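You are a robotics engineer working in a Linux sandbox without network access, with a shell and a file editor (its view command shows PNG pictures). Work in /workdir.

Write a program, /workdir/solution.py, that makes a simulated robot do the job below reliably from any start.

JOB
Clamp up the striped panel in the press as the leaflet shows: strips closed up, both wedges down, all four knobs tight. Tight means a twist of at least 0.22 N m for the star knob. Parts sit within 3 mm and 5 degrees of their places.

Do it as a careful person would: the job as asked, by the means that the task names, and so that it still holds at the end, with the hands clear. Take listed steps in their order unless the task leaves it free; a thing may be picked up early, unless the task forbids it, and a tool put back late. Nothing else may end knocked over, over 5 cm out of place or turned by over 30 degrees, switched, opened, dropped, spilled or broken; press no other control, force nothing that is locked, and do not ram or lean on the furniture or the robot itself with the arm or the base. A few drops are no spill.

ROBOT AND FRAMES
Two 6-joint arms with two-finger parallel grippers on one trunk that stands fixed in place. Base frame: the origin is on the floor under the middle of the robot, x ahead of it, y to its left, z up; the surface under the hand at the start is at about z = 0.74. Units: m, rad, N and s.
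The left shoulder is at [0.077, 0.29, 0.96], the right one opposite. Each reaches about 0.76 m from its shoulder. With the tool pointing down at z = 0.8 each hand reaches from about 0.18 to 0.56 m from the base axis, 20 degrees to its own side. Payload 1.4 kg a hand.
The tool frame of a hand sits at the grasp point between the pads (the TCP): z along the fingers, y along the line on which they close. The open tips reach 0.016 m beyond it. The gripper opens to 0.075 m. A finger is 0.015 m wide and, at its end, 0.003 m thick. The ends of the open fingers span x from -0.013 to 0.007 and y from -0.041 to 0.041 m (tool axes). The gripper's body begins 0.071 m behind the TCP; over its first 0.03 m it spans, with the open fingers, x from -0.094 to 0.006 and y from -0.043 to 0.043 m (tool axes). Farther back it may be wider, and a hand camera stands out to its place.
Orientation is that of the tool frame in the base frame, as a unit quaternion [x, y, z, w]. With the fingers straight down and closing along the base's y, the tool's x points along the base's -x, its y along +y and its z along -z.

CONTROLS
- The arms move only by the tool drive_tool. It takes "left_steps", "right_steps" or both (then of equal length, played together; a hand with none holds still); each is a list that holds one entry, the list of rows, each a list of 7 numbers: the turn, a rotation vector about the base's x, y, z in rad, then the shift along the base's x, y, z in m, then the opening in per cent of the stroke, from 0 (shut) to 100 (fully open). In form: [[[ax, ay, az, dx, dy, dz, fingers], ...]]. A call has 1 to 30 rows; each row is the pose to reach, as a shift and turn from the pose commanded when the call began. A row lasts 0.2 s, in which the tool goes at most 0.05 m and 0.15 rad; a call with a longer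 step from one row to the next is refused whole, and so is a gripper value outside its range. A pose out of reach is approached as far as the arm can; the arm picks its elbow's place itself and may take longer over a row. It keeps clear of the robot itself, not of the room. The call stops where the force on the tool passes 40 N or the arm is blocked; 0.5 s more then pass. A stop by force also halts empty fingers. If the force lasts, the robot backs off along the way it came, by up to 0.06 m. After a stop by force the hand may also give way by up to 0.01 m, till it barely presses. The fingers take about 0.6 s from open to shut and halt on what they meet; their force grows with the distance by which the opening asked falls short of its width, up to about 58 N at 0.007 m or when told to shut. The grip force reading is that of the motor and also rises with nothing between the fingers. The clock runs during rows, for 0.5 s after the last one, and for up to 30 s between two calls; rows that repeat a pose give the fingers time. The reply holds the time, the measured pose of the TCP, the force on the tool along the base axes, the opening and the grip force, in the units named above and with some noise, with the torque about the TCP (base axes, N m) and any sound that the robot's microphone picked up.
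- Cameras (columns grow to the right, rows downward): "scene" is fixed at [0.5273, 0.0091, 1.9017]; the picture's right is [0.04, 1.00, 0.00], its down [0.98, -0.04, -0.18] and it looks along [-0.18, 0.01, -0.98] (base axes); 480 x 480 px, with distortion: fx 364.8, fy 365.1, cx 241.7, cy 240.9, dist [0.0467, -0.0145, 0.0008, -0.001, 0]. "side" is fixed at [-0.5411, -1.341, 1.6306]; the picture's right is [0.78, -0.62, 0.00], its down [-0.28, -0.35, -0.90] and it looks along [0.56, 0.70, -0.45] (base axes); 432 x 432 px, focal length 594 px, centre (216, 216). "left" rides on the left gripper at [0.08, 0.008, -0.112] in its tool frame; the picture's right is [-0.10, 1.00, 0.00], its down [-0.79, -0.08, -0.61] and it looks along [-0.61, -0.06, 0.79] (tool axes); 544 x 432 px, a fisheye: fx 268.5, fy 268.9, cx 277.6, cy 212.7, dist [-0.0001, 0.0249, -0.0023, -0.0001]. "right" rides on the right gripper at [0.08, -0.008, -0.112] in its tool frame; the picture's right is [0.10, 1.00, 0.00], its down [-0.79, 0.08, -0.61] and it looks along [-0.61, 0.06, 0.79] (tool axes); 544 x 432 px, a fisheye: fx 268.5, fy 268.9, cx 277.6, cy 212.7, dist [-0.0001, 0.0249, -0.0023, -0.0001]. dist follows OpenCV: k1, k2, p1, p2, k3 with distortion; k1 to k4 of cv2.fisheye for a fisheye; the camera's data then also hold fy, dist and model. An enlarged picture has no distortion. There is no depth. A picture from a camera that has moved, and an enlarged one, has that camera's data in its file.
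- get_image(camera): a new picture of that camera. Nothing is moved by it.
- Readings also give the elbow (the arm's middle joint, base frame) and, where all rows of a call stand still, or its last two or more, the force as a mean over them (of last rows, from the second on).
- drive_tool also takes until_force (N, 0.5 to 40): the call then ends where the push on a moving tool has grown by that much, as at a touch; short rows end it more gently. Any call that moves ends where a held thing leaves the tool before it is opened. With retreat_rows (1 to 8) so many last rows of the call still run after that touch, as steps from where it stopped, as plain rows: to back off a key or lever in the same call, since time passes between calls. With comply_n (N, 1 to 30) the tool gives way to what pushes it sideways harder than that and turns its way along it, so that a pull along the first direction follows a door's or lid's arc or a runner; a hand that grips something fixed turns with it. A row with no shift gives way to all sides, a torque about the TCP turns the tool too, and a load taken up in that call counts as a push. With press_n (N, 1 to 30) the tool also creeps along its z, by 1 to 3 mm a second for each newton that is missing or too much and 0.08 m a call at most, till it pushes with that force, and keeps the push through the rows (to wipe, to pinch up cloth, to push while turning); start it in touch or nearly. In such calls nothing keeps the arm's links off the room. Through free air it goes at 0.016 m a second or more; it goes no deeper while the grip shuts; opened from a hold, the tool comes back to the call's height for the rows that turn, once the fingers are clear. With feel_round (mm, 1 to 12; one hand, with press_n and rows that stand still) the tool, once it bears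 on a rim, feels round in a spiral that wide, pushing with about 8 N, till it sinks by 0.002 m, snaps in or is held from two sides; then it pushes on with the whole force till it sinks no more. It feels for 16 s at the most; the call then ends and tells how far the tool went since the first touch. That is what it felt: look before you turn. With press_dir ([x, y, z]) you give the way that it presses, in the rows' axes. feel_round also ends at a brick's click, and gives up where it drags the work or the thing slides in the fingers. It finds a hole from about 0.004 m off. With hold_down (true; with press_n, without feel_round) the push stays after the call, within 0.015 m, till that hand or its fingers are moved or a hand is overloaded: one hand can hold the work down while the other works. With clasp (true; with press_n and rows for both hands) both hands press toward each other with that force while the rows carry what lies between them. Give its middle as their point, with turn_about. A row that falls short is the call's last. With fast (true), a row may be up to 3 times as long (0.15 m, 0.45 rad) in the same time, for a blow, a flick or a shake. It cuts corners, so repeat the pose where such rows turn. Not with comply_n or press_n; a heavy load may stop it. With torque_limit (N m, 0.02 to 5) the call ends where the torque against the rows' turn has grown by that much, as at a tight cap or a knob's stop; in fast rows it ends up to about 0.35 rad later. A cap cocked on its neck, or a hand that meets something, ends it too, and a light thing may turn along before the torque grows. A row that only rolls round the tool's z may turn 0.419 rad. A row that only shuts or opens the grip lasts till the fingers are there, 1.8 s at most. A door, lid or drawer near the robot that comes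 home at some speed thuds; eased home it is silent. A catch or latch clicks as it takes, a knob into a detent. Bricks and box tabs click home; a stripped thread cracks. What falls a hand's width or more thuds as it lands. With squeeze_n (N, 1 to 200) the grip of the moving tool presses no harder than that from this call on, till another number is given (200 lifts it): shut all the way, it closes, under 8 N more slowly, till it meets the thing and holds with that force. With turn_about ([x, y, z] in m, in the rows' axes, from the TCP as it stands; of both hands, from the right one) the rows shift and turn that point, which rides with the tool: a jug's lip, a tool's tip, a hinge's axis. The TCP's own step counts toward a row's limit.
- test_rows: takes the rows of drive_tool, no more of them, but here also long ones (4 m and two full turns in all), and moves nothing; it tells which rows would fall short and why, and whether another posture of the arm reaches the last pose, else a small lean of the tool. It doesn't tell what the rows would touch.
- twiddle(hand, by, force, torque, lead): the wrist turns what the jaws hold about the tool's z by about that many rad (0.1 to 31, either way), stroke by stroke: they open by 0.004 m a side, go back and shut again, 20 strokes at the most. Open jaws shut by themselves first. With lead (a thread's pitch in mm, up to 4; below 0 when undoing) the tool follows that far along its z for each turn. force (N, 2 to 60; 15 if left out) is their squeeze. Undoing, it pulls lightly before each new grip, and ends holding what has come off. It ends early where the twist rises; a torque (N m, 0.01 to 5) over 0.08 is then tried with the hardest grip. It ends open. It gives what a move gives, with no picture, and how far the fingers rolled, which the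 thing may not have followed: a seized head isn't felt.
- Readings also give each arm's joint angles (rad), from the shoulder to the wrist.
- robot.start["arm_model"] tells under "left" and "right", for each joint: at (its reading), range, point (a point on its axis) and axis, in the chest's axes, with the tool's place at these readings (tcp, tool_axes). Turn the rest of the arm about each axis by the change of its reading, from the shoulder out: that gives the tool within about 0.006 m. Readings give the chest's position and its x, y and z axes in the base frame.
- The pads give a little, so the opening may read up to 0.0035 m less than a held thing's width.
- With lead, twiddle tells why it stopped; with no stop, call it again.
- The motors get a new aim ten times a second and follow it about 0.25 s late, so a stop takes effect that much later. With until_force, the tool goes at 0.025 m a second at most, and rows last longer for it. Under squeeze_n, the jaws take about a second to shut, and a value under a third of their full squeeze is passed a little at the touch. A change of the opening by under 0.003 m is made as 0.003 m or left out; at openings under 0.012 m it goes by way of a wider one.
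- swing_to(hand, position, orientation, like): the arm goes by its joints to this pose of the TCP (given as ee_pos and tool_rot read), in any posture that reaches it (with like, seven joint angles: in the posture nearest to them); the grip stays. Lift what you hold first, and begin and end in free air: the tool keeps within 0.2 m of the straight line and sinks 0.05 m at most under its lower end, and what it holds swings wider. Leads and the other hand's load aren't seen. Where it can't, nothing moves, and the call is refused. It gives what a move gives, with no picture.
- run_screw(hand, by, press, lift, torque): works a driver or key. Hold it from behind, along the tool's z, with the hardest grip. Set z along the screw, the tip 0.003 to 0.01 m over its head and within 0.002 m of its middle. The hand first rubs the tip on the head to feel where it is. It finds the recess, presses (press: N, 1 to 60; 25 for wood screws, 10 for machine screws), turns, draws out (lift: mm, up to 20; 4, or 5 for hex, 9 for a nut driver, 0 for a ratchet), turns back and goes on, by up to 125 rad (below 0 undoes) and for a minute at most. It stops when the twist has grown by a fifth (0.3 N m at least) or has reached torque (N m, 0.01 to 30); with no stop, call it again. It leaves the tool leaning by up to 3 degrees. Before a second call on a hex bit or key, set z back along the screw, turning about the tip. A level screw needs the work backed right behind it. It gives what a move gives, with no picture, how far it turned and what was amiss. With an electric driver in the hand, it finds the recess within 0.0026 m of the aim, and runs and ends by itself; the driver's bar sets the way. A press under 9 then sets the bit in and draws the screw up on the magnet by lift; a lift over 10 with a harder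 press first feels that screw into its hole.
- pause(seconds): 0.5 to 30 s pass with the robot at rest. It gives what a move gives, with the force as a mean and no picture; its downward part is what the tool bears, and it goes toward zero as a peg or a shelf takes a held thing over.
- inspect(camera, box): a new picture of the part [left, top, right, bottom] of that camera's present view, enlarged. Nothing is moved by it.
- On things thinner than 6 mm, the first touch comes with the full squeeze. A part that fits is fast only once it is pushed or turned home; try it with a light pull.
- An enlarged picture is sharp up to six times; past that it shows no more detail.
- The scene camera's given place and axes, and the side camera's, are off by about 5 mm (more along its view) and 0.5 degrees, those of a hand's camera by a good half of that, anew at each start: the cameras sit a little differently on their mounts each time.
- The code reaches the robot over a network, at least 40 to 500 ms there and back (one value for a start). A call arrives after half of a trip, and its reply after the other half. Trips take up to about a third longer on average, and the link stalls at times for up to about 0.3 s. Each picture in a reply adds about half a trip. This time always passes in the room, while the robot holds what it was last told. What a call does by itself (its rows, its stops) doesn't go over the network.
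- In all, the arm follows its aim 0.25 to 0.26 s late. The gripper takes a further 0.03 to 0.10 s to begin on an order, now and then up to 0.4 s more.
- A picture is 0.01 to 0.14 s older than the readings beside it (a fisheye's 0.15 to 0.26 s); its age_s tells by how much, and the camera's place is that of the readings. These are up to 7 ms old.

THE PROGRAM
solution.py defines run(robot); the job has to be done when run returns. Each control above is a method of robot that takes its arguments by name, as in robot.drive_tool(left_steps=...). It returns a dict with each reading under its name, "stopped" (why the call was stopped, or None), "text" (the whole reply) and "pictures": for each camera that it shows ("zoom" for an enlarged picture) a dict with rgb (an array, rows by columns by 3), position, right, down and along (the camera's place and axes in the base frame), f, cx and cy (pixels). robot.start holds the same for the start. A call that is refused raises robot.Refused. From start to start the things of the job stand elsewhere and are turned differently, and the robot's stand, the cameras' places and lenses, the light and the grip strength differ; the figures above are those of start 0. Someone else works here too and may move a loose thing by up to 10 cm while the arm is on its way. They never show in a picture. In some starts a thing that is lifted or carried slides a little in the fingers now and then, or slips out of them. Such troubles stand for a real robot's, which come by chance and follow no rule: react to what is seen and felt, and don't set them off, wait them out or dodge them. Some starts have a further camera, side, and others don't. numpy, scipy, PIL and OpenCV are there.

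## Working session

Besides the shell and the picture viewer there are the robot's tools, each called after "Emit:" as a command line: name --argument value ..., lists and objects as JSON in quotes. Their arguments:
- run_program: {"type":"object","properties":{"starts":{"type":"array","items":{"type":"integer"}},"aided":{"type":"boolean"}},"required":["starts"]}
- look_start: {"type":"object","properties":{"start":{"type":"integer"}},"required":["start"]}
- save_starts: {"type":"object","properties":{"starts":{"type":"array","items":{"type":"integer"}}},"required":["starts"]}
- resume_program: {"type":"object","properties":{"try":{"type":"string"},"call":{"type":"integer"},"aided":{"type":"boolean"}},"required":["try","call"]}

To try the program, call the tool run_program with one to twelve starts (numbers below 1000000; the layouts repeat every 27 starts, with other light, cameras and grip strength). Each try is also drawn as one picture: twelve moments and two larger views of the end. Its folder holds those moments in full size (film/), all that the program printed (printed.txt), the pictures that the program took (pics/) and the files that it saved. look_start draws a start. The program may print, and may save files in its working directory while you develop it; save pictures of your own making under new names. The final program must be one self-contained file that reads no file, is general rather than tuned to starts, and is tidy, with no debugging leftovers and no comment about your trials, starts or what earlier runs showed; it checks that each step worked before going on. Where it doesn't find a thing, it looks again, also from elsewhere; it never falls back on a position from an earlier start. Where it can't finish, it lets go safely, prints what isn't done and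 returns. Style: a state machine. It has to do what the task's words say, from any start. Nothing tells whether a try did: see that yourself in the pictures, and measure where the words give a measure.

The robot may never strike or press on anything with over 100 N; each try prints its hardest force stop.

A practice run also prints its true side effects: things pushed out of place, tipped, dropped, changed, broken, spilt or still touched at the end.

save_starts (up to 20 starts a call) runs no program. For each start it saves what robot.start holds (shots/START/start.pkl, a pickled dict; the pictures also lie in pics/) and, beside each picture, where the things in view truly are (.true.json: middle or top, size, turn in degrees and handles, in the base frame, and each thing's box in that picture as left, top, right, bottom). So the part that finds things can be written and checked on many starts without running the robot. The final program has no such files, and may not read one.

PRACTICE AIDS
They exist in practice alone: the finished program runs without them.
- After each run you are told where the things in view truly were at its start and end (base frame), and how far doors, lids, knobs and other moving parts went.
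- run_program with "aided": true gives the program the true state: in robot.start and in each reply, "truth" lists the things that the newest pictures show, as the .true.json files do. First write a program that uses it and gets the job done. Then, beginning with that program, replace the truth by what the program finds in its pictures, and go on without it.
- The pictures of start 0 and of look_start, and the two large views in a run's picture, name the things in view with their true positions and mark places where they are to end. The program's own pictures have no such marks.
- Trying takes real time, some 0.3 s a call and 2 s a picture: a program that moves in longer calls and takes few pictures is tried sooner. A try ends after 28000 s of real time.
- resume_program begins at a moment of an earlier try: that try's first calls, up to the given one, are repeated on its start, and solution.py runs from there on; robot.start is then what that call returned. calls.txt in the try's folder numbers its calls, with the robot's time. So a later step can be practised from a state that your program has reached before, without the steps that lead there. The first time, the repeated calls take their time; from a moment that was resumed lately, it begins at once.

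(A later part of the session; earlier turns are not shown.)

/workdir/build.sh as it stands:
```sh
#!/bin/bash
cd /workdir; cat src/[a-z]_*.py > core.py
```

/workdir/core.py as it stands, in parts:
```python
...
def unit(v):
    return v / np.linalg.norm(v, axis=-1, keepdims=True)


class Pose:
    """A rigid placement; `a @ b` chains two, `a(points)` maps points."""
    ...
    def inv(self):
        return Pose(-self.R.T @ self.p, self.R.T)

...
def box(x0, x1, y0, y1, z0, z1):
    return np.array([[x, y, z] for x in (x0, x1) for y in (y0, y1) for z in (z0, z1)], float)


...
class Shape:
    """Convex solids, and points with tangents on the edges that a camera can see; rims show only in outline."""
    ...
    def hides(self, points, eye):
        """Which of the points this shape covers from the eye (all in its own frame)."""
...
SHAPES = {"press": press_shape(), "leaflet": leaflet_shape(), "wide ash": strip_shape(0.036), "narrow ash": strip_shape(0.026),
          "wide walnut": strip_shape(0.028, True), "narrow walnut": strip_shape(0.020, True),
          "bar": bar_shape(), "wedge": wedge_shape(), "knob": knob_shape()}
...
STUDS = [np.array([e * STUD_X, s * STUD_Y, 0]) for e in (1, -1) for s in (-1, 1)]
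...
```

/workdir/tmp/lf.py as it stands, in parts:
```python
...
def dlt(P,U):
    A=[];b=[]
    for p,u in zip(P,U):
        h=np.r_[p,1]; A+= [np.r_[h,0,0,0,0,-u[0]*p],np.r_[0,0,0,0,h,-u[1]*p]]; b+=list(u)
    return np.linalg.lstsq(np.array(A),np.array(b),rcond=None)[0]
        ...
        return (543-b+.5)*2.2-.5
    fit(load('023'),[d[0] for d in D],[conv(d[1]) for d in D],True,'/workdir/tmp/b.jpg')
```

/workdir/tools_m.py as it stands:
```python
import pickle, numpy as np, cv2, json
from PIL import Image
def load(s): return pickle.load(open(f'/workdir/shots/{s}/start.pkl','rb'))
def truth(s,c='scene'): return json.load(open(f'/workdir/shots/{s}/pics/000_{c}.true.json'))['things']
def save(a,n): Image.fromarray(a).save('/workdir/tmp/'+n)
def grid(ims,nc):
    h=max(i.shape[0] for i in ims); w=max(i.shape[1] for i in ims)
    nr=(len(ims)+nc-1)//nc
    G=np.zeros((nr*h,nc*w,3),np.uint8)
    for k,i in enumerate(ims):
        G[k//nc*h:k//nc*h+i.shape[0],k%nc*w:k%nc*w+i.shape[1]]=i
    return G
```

View /workdir/tmp/a.jpg

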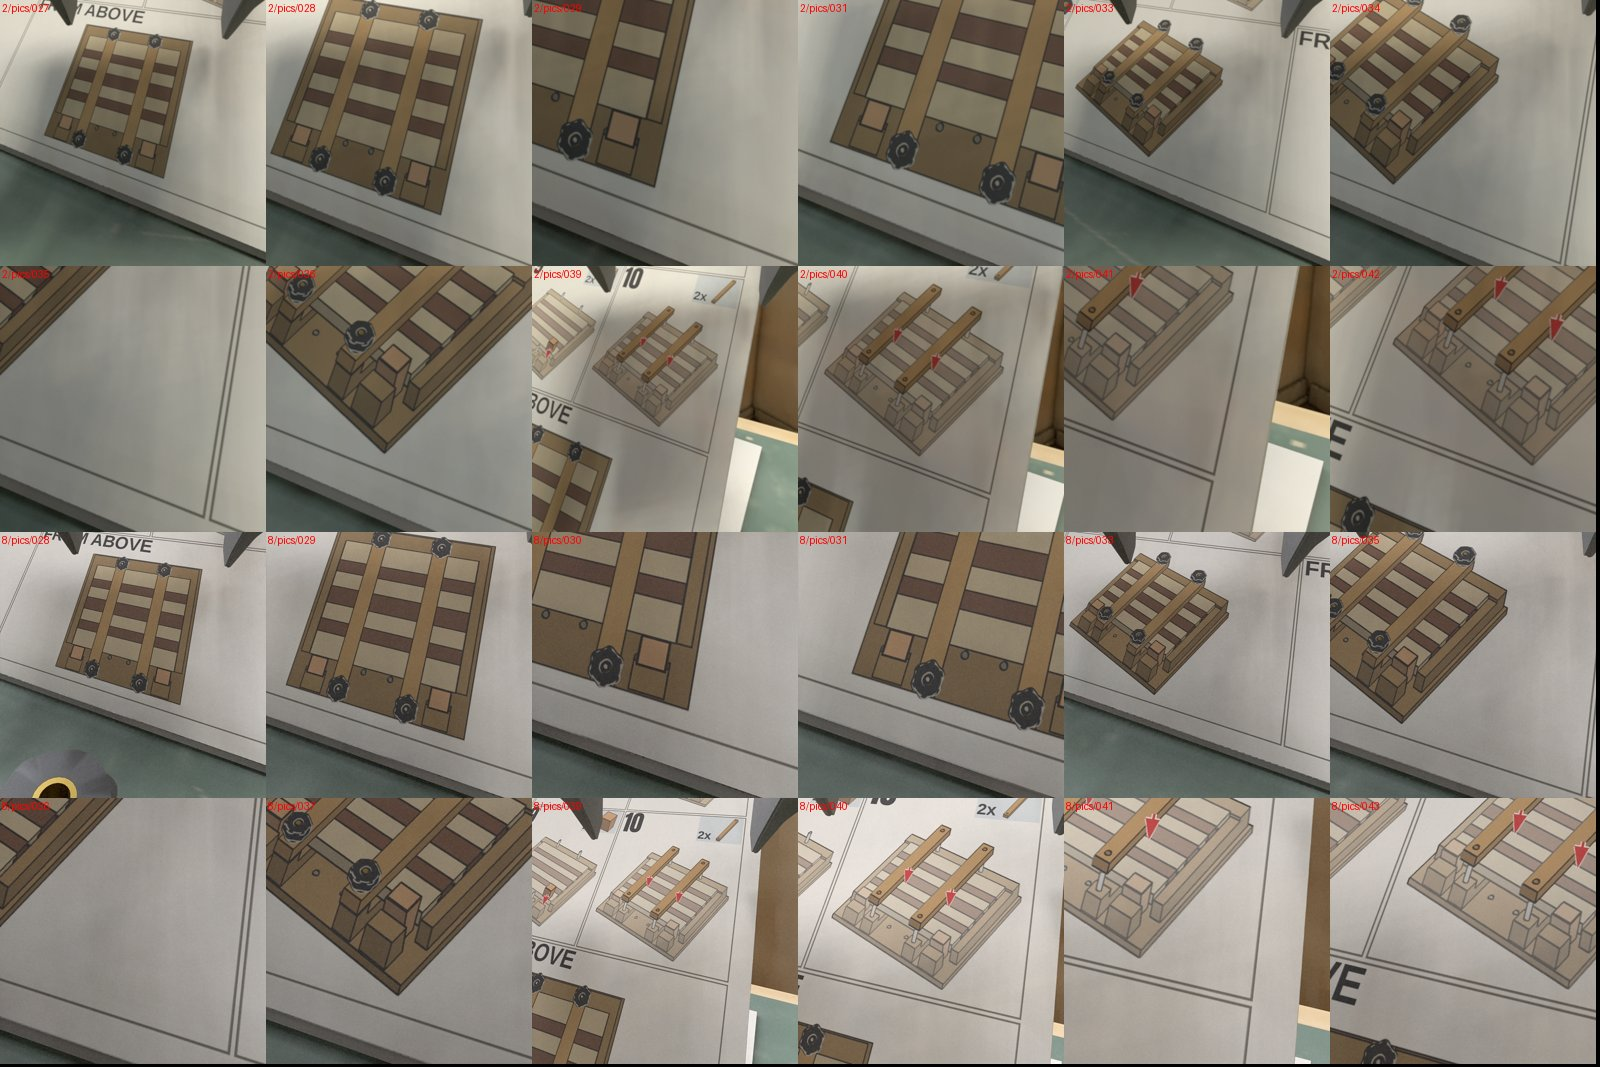

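```bash
cd /workdir && cat > tmp/lf2.py <<'E'
import cv2,numpy as np
from scipy.optimize import least_squares
def load(f): return cv2.imread(f)[::-1,::-1].copy()
im=load('/workdir/runs/062_start8/pics/029_zoom.png'); k=544/266
# plate corners: (x,y) mm -> pixel
P=np.float32([[-136,142],[-136,-142],[136,-142],[136,142]])
U=np.float32([[286-266,684-532],[464-266,739-532],[496-266,547-532],[338-266,520-532]])*k
g=cv2.GaussianBlur(np.log(np.float32(im).mean(2)+5),(0,0),0.8)
H=cv2.getPerspectiveTransform(P,U)
def pr(H,p): h=np.c_[p,np.ones(len(p))]@H.T; return h[:,:2]/h[:,2:]
L=[]
def seg(a,b):
    a,b=np.array(a,float),np.array(b,float); n=int(np.linalg.norm(b-a)/2)
    for t in np.linspace(0,1,n): L.append((a+t*(b-a),(b-a)/np.linalg.norm(b-a)))
for s in (-1,1):
    seg((-130,s*142),(100,s*142))
    for y in (42,68): seg((-95,s*y),(95,s*y))
    seg((108.5,s*75),(108.5,s*115)); seg((-136,s*122),(-136,s*140))
seg((-136,-30),(-136,30)); seg((108.5,-35),(108.5,35))
Q,T=(np.array(x) for x in zip(*L)); v=H.ravel()[:8]
HH=lambda v:np.r_[v,1].reshape(3,3)
for reach in (10,6,3,2):
    uv=pr(HH(v),Q); t=pr(HH(v),Q+.1*T)-uv; t/=np.linalg.norm(t,axis=1)[:,None]; n=np.c_[-t[:,1],t[:,0]]
    s=np.arange(-reach-3,reach+3.01,.125); G=np.float32(uv[:,None]+s[:,None]*n[:,None])
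    p=cv2.remap(g,G[...,0],G[...,1],cv2.INTER_CUBIC); r=np.minimum(p[:,:-48],p[:,48:])-p[:,24:-24]
    ok=(r.max(1)>.08)&np.all((uv>5)&(uv<539),1); tgt=uv+n*s[24:-24][r.argmax(1)][:,None]
    res=least_squares(lambda v:((pr(HH(v),Q)-tgt)*n).sum(1)[ok],v,loss='cauchy',f_scale=.5,x_scale=np.abs(v)+1e-4); v=res.x
print('rms',np.median(np.abs(res.fun)),ok.sum(),len(ok))
xs=np.arange(145,-145,-.25); ys=np.arange(150,-150,-.25); G=np.float32(pr(HH(v),np.array([[x,y] for x in xs for y in ys]))).reshape(len(xs),len(ys),2)
R=cv2.remap(im,G[...,0],G[...,1],cv2.INTER_CUBIC); cv2.imwrite('/workdir/tmp/a.jpg',np.uint8(255*(R/255.)**.6)[560:])
r=np.float32(R).mean(2)
def lines(p,c):
    p=cv2.GaussianBlur(p[:,None],(0,0),1.5)[:,0]; d=np.minimum(p[:-16],p[16:])-p[8:-8]
    out=[]
    for i in range(1,len(d)-1):
        if d[i]>4 and d[i]>=d[max(0,i-6):i+7].max():
            j=i+8; lo,hi=p[j-8],p[j+8]; b=p[j-2:j+3].min()
            a=np.interp((lo+b)/2,p[j-8:j+1][::-1],c[j-8:j+1][::-1]); e=np.interp((hi+b)/2,p[j:j+9],c[j:j+9]); out.append((round(float((a+e)/2),2),round(float(abs(a-e)),1)))
    return out
for y0,y1 in ((90,110),(-110,-90),(-12,12),(72,80),(-80,-72)):
    print('y',y0,y1,lines(r[:,(ys>y0)&(ys<y1)].mean(1),xs))
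for x0,x1 in ((-100,-88),(-130,-116),(-78,-55)):
    print('x',x0,x1,lines(r[(xs>x0)&(xs<x1)].mean(0),ys))
E
python tmp/lf2.py
```

```text
rms 0.12531501837247203 727 733
y 90 110 [(108.42, 1.8), (72.24, 1.8), (52.14, 1.8), (25.94, 1.7), (-2.13, 1.8), (-28.28, 1.7), (-48.16, 1.7), (-85.14, 2.5), (-111.37, 2.2), (-134.91, 3.2)]
y -110 -90 [(135.1, 3.3), (108.32, 1.8), (72.19, 1.8), (52.05, 1.8), (25.9, 1.7), (-2.17, 1.7), (-28.27, 1.7), (-48.15, 1.7), (-85.14, 2.6), (-111.34, 2.3), (-134.89, 3.2)]
y -12 12 [(135.12, 3.2), (108.38, 1.8), (72.23, 1.8), (52.05, 1.8), (25.91, 1.8), (-2.13, 1.8), (-28.26, 1.7), (-48.15, 1.7), (-84.61, 1.7), (-136.24, 1.7)]
y 72 80 [(108.44, 1.9), (72.2, 1.8), (52.12, 1.8), (25.98, 1.7), (-2.13, 1.8), (-28.25, 1.7), (-48.14, 1.8), (-84.62, 1.7), (-136.23, 1.8)]
y -80 -72 [(135.12, 3.3), (108.32, 1.8), (72.19, 1.8), (52.08, 1.8), (25.92, 1.7), (-2.14, 1.7), (-28.24, 1.7), (-48.15, 1.7), (-84.59, 1.7), (-136.21, 1.7)]
x -100 -88 [(142.25, 1.9), (114.95, 2.4), (85.45, 2.5), (68.34, 1.9), (42.17, 1.8), (25.49, 1.9), (18.32, 2.0), (-18.49, 2.0), (-25.61, 2.0), (-42.14, 1.8), (-68.13, 1.8), (-85.34, 2.5), (-114.71, 2.4), (-142.2, 1.8)]
x -130 -116 [(142.27, 1.8), (118.15, 1.8), (82.18, 1.9), (71.75, 1.6), (57.77, 2.5), (52.21, 2.1), (-38.32, 1.6), (-52.38, 2.4), (-57.93, 2.2), (-82.03, 1.8), (-118.04, 1.8), (-142.19, 1.8)]
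x -78 -55 [(142.23, 1.9), (136.41, 1.8), (120.73, 2.2), (68.25, 1.9), (42.23, 1.8), (-42.22, 1.8), (-68.09, 1.8), (-120.54, 2.1), (-136.16, 1.9), (-142.17, 1.8)]
```

View /workdir/tmp/a.jpg

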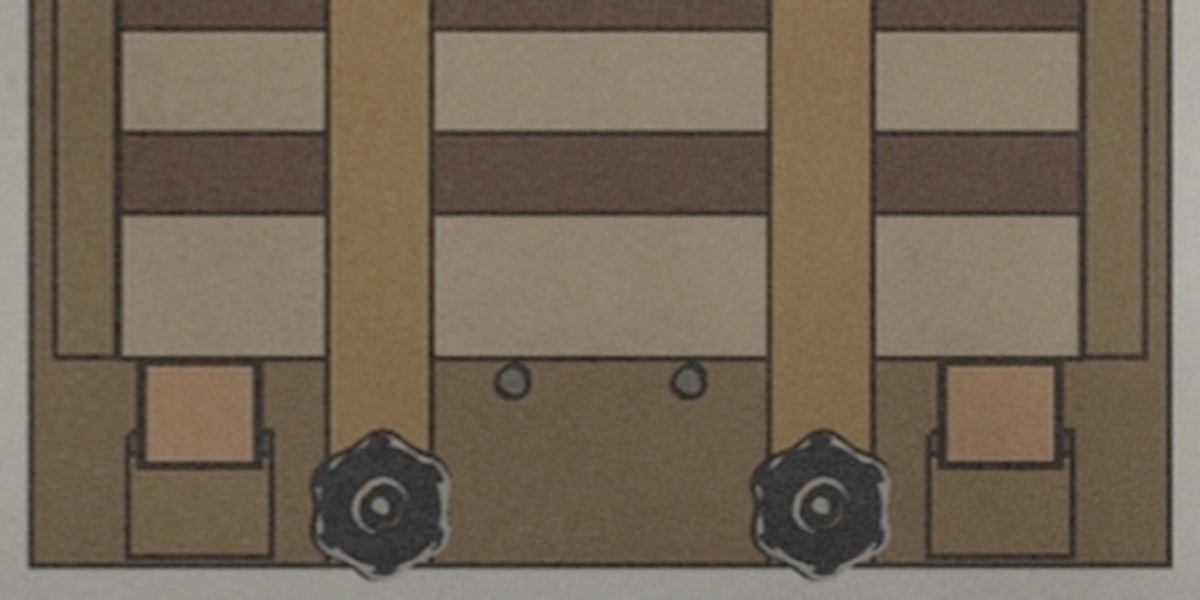

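```bash
cd /workdir && cat > tmp/lf3.py <<'E'
import sys; sys.path.insert(0,'/workdir')
from dev import *
import json
from scipy.optimize import least_squares
src=open('/workdir/tmp/lf.py').read()
exec(src[src.index('def dlt'):src.index('def fit')]); exec(src[src.index('D=[(('):src.index('for PRI')])
def B(*a): return Shape([box(*(np.array(a)*1e-3))],step=.002)
things=[('plate',B(-136,136,-142,142,0,12),Pose()),('fence',B(108,134,-136,136,12,47),Pose())]
cuts=[108,71.9,51.85,25.8,-2.25,-28.3,-48.35,-84.45]
things+=[('s%d'%k,B(b,a,-120,120,32,50),Pose()) for k,(a,b) in enumerate(zip(cuts,cuts[1:]))]
for s in (-1,1):
    blk=box(-.134,-.103,s*.082,s*.118,.012,.047); blk[[5,7],0]=-.1085
    things+=[('rail',B(-84.45,108,s*121,s*136,12,41),Pose()),('block',Shape([blk],step=.002),Pose()),('run',B(-110,108,s*42,s*68,12,32),Pose()),('post',B(-134,-110,s*42,s*68,12,47),Pose()),
      ('bar',B(-136,136,s*42,s*68,50,70),Pose()),('w',SHAPES['wedge'],Pose((-.0981,s*.1,.023)))]
things+=[('k',SHAPES['knob'],Pose(s+.07*Z)) for s in STUDS]
def fit(img,m,out,free=False):
    g=cv2.GaussianBlur(np.log(np.float32(img).mean(2)+5),(0,0),1.3)
    M=np.r_[m,1].reshape(3,4); eye=np.array([-9.77,-4.85,10.79])
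    E=[]
    for i,(n,sh,po) in enumerate(things):
        if n=='k': continue
        Q,T=sh.P,sh.T; Q=po(Q); T=T@po.R.T; keep=np.ones(len(Q),bool)
        for _,s2,p2 in things: keep&=~s2.hides(p2.inv(Q),p2.inv(eye))
        E+=[(q,t,i) for q,t in zip(Q[keep],T[keep])]
    Q,T,I=(np.array(x) for x in zip(*E)); W=[i for i,t in enumerate(things) if t[0]=='w']
    v=np.r_[m,np.zeros(6)]
    def pts(v):
        q=Q.copy()
        for k,i in enumerate(W): q[I==i]+=v[11+3*k:14+3*k]*1e-3
        return q
    for reach in (8,5,4,3,3):
        uv=pr(v[:11],pts(v)); t=unit(pr(v[:11],pts(v)+1e-4*T)-uv); n=np.c_[-t[:,1],t[:,0]]
        s=np.arange(-reach-6,reach+6.01,.25); G=np.float32(uv[:,None]+s[:,None]*n[:,None])
        p=cv2.remap(g,G[...,0],G[...,1],cv2.INTER_CUBIC); r=(p[:,:-48]+p[:,48:])/2-p[:,24:-24]; rr=np.minimum(p[:,:-48],p[:,48:])-p[:,24:-24]
        ok=(rr.max(1)>.06)&np.all((uv>14)&(uv<len(g)-14),1); tgt=uv+n*s[24:-24][r.argmax(1)][:,None]
        f=lambda v:np.r_[((pr(v[:11],pts(v))-tgt)*n).sum(1)[ok],v[[11,14]]*30,v[[12,15]]*(.01 if free else 30),v[[13,16]]*.01]
        res=least_squares(f,v,loss='cauchy',f_scale=.7,x_scale=np.r_[np.abs(m)+1,np.ones(6)]); v=res.x
    print('wedge dy, middle z',np.round(v[[12,13]]+[0,45.5],2),np.round(v[[15,16]]+[0,45.5],2),'rms',round(np.median(np.abs(res.fun)),2),[int((ok&(I==i)).sum()) for i in W])
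    if free:
      zs={}
      for i,(nm,_,_) in enumerate(things):
        sel=ok&(I==i)
        if sel.sum()>20:
            J=((pr(v[:11],pts(v)+1e-3*Z)-pr(v[:11],pts(v)))*n).sum(1)[sel]; e=((tgt-pr(v[:11],pts(v)))*n).sum(1)[sel]; top=(pts(v)[sel,2]>pts(v)[I==i,2].max()-1e-4)&(np.abs(J)>.8)
            if top.sum()>8: zs[nm+str(i)]=round(float(np.median((e/J)[top])),2)
      print('   top residuals in z',zs)
    im=np.uint8(np.clip(255*(img/255.)**.6*1.15,0,255)).copy()
    for u in pr(v[:11],pts(v)): cv2.circle(im,(int(u[0]+.5),int(u[1]+.5)),1,(0,0,255),-1)
    cv2.imwrite(out,im); return v[:11]
def load(f): return cv2.resize(cv2.imread(f'/workdir/runs/{f}_zoom.png')[::-1,::-1],None,fx=2.2,fy=2.2,interpolation=cv2.INTER_CUBIC)
ref=load('037_start2/pics/024'); m0=dlt(np.array([d[0] for d in D]),np.array([d[1] for d in D],float)); m0=fit(ref,m0,'/workdir/tmp/b.jpg'); fit(ref,m0,'/workdir/tmp/b.jpg',True)
sift=cv2.SIFT_create(contrastThreshold=.01); G=lambda i:cv2.createCLAHE(3,(4,4)).apply(cv2.cvtColor(cv2.resize(i,None,fx=.5,fy=.5,interpolation=cv2.INTER_AREA),cv2.COLOR_BGR2GRAY))
k0,d0=sift.detectAndCompute(G(ref),None)
for f in ['037_start2/pics/023','062_start2/pics/033','062_start2/pics/034','062_start2/pics/036','062_start8/pics/033','062_start8/pics/035','062_start8/pics/037']:
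    im=load(f)
    k1,d1=sift.detectAndCompute(G(im),None); ms=[a for a,b in cv2.BFMatcher().knnMatch(d0,d1,2) if a.distance<.8*b.distance]
    H,inl=cv2.findHomography(np.float32([k0[a.queryIdx].pt for a in ms])*2+.5,np.float32([k1[a.trainIdx].pt for a in ms])*2+.5,cv2.RANSAC,3)
    M=H@np.r_[m0,1].reshape(3,4); print(f,inl.sum()); m=fit(im,(M/M[2,3]).ravel()[:11],'/workdir/tmp/a.jpg'); fit(im,m,'/workdir/tmp/a.jpg',True)
E
./build.sh; ls runs/062_start8/pics/*zoom.png | tail -12 | xargs -n1 basename | tr '\n' ' '; timeout 500 python tmp/lf3.py
```

```text
028_zoom.png 029_zoom.png 030_zoom.png 031_zoom.png 033_zoom.png 035_zoom.png 036_zoom.png 037_zoom.png 039_zoom.png 040_zoom.png 041_zoom.png 043_zoom.png wedge dy, middle z [ 0.5 45.6] [ 0.  45.5] rms 0.5 [100, 0]
wedge dy, middle z [ 0.51 45.6 ] [ 0.  45.5] rms 0.5 [100, 0]
   top residuals in z {'plate0': -0.42, 'fence1': -0.08, 's02': -0.0, 's13': 0.18, 's24': -0.08, 's35': -0.04, 's46': 0.09, 's57': -0.04, 's68': 0.09, 'rail9': 0.15, 'block10': 0.03, 'post12': 0.64, 'bar13': -0.0, 'w14': -0.03, 'bar19': -0.18}
037_start2/pics/023 185
wedge dy, middle z [ 0.45 46.05] [ 0.02 46.36] rms 0.74 [101, 77]
wedge dy, middle z [ 0.45 46.03] [ 0.86 45.9 ] rms 0.74 [101, 78]
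   top residuals in z {'plate0': -0.9, 'fence1': 0.13, 's02': 0.0, 's13': 0.23, 's24': 0.01, 's35': 0.01, 's46': -0.01, 's57': 0.11, 's68': 0.88, 'rail9': -0.01, 'block10': 0.11, 'post12': 0.63, 'bar13': -0.0, 'w14': 0.0, 'rail15': 1.1, 'block16': -0.28, 'run17': -0.58, 'post18': 0.54, 'bar19': -0.01, 'w20': 0.46}
062_start2/pics/033 98
wedge dy, middle z [ 0.58 46.73] [ 1.04 46.68] rms 0.71 [96, 68]
wedge dy, middle z [ 0.61 46.7 ] [ 1.14 46.69] rms 0.74 [96, 67]
   top residuals in z {'plate0': -0.95, 'fence1': -0.02, 's02': 1.11, 's13': -0.0, 's24': -0.0, 's35': 1.97, 's46': 1.97, 's57': 1.74, 's68': 1.97, 'rail9': 0.33, 'block10': -0.18, 'post12': 0.53, 'bar13': 0.36, 'w14': 0.34, 'block16': -0.58, 'post18': 0.39, 'bar19': 0.21, 'w20': 0.21}
062_start2/pics/034 192
wedge dy, middle z [ 0.48 45.93] [ 0.  45.5] rms 0.73 [100, 10]
wedge dy, middle z [ 0.5  45.92] [ 1.93 45.37] rms 0.73 [100, 10]
   top residuals in z {'plate0': -0.92, 'fence1': -0.01, 's02': -0.0, 's13': 0.23, 's24': 0.0, 's35': 0.0, 's46': 0.0, 's57': 0.24, 's68': 0.78, 'rail9': -0.0, 'block10': 0.07, 'post12': 0.62, 'bar13': -0.0, 'w14': -0.02, 'run17': -0.28, 'bar19': -0.02}
062_start2/pics/036 177
wedge dy, middle z [ 0.5  45.67] [ 0.55 46.67] rms 0.51 [100, 49]
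wedge dy, middle z [ 0.5  45.68] [ 0.58 46.65] rms 0.51 [100, 49]
   top residuals in z {'plate0': -0.44, 'fence1': -0.0, 's02': -0.09, 's13': -0.0, 's24': -0.09, 's35': 0.08, 's46': -0.09, 's57': -0.0, 's68': 0.08, 'rail9': 0.08, 'block10': 0.01, 'post12': 0.63, 'bar13': -0.0, 'w14': -0.1, 'block16': 0.09, 'run17': -0.59, 'post18': 0.54, 'bar19': -0.21, 'w20': -0.07}
062_start8/pics/033 116
wedge dy, middle z [ 0.49 45.77] [ 0.01 45.85] rms 0.5 [100, 77]
wedge dy, middle z [ 0.5  45.78] [ 0.75 45.69] rms 0.5 [100, 77]
   top residuals in z {'plate0': -0.51, 'fence1': -0.0, 's02': -0.18, 's13': 0.08, 's24': 0.08, 's35': -0.01, 's46': -0.09, 's57': -0.09, 's68': 0.33, 'rail9': -0.3, 'block10': -0.01, 'post12': 0.32, 'bar13': -0.0, 'w14': 0.16, 'block16': -0.18, 'post18': 0.35, 'bar19': -0.18, 'w20': 0.52}
062_start8/pics/035 151
wedge dy, middle z [ 0.46 45.67] [ 0.  45.5] rms 0.25 [101, 0]
wedge dy, middle z [ 0.47 45.65] [ 0.  45.5] rms 0.25 [101, 0]
   top residuals in z {'plate0': -0.41, 'fence1': -0.13, 's02': 0.0, 's13': 0.0, 's24': 0.12, 's35': 0.0, 's46': 0.12, 's57': -0.0, 's68': 0.11, 'rail9': 0.0, 'block10': -0.0, 'post12': 0.46, 'bar13': -0.0, 'w14': -0.11, 'rail15': -0.32, 'run17': -0.54, 'bar19': -0.27}
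062_start8/pics/037 129
wedge dy, middle z [ 0.46 45.48] [ 0.59 45.56] rms 0.27 [99, 47]
wedge dy, middle z [ 0.46 45.49] [ 0.6  45.57] rms 0.26 [99, 47]
   top residuals in z {'plate0': -0.15, 's02': -0.0, 's13': -0.0, 's24': 0.0, 's35': -0.0, 's46': -0.0, 's57': 0.0, 's68': 0.0, 'rail9': 0.14, 'block10': 0.0, 'post12': 0.94, 'bar13': -0.01, 'w14': -0.08, 'block16': -0.05, 'run17': -0.36, 'post18': 0.92, 'bar19': -0.09, 'w20': 0.09}
```

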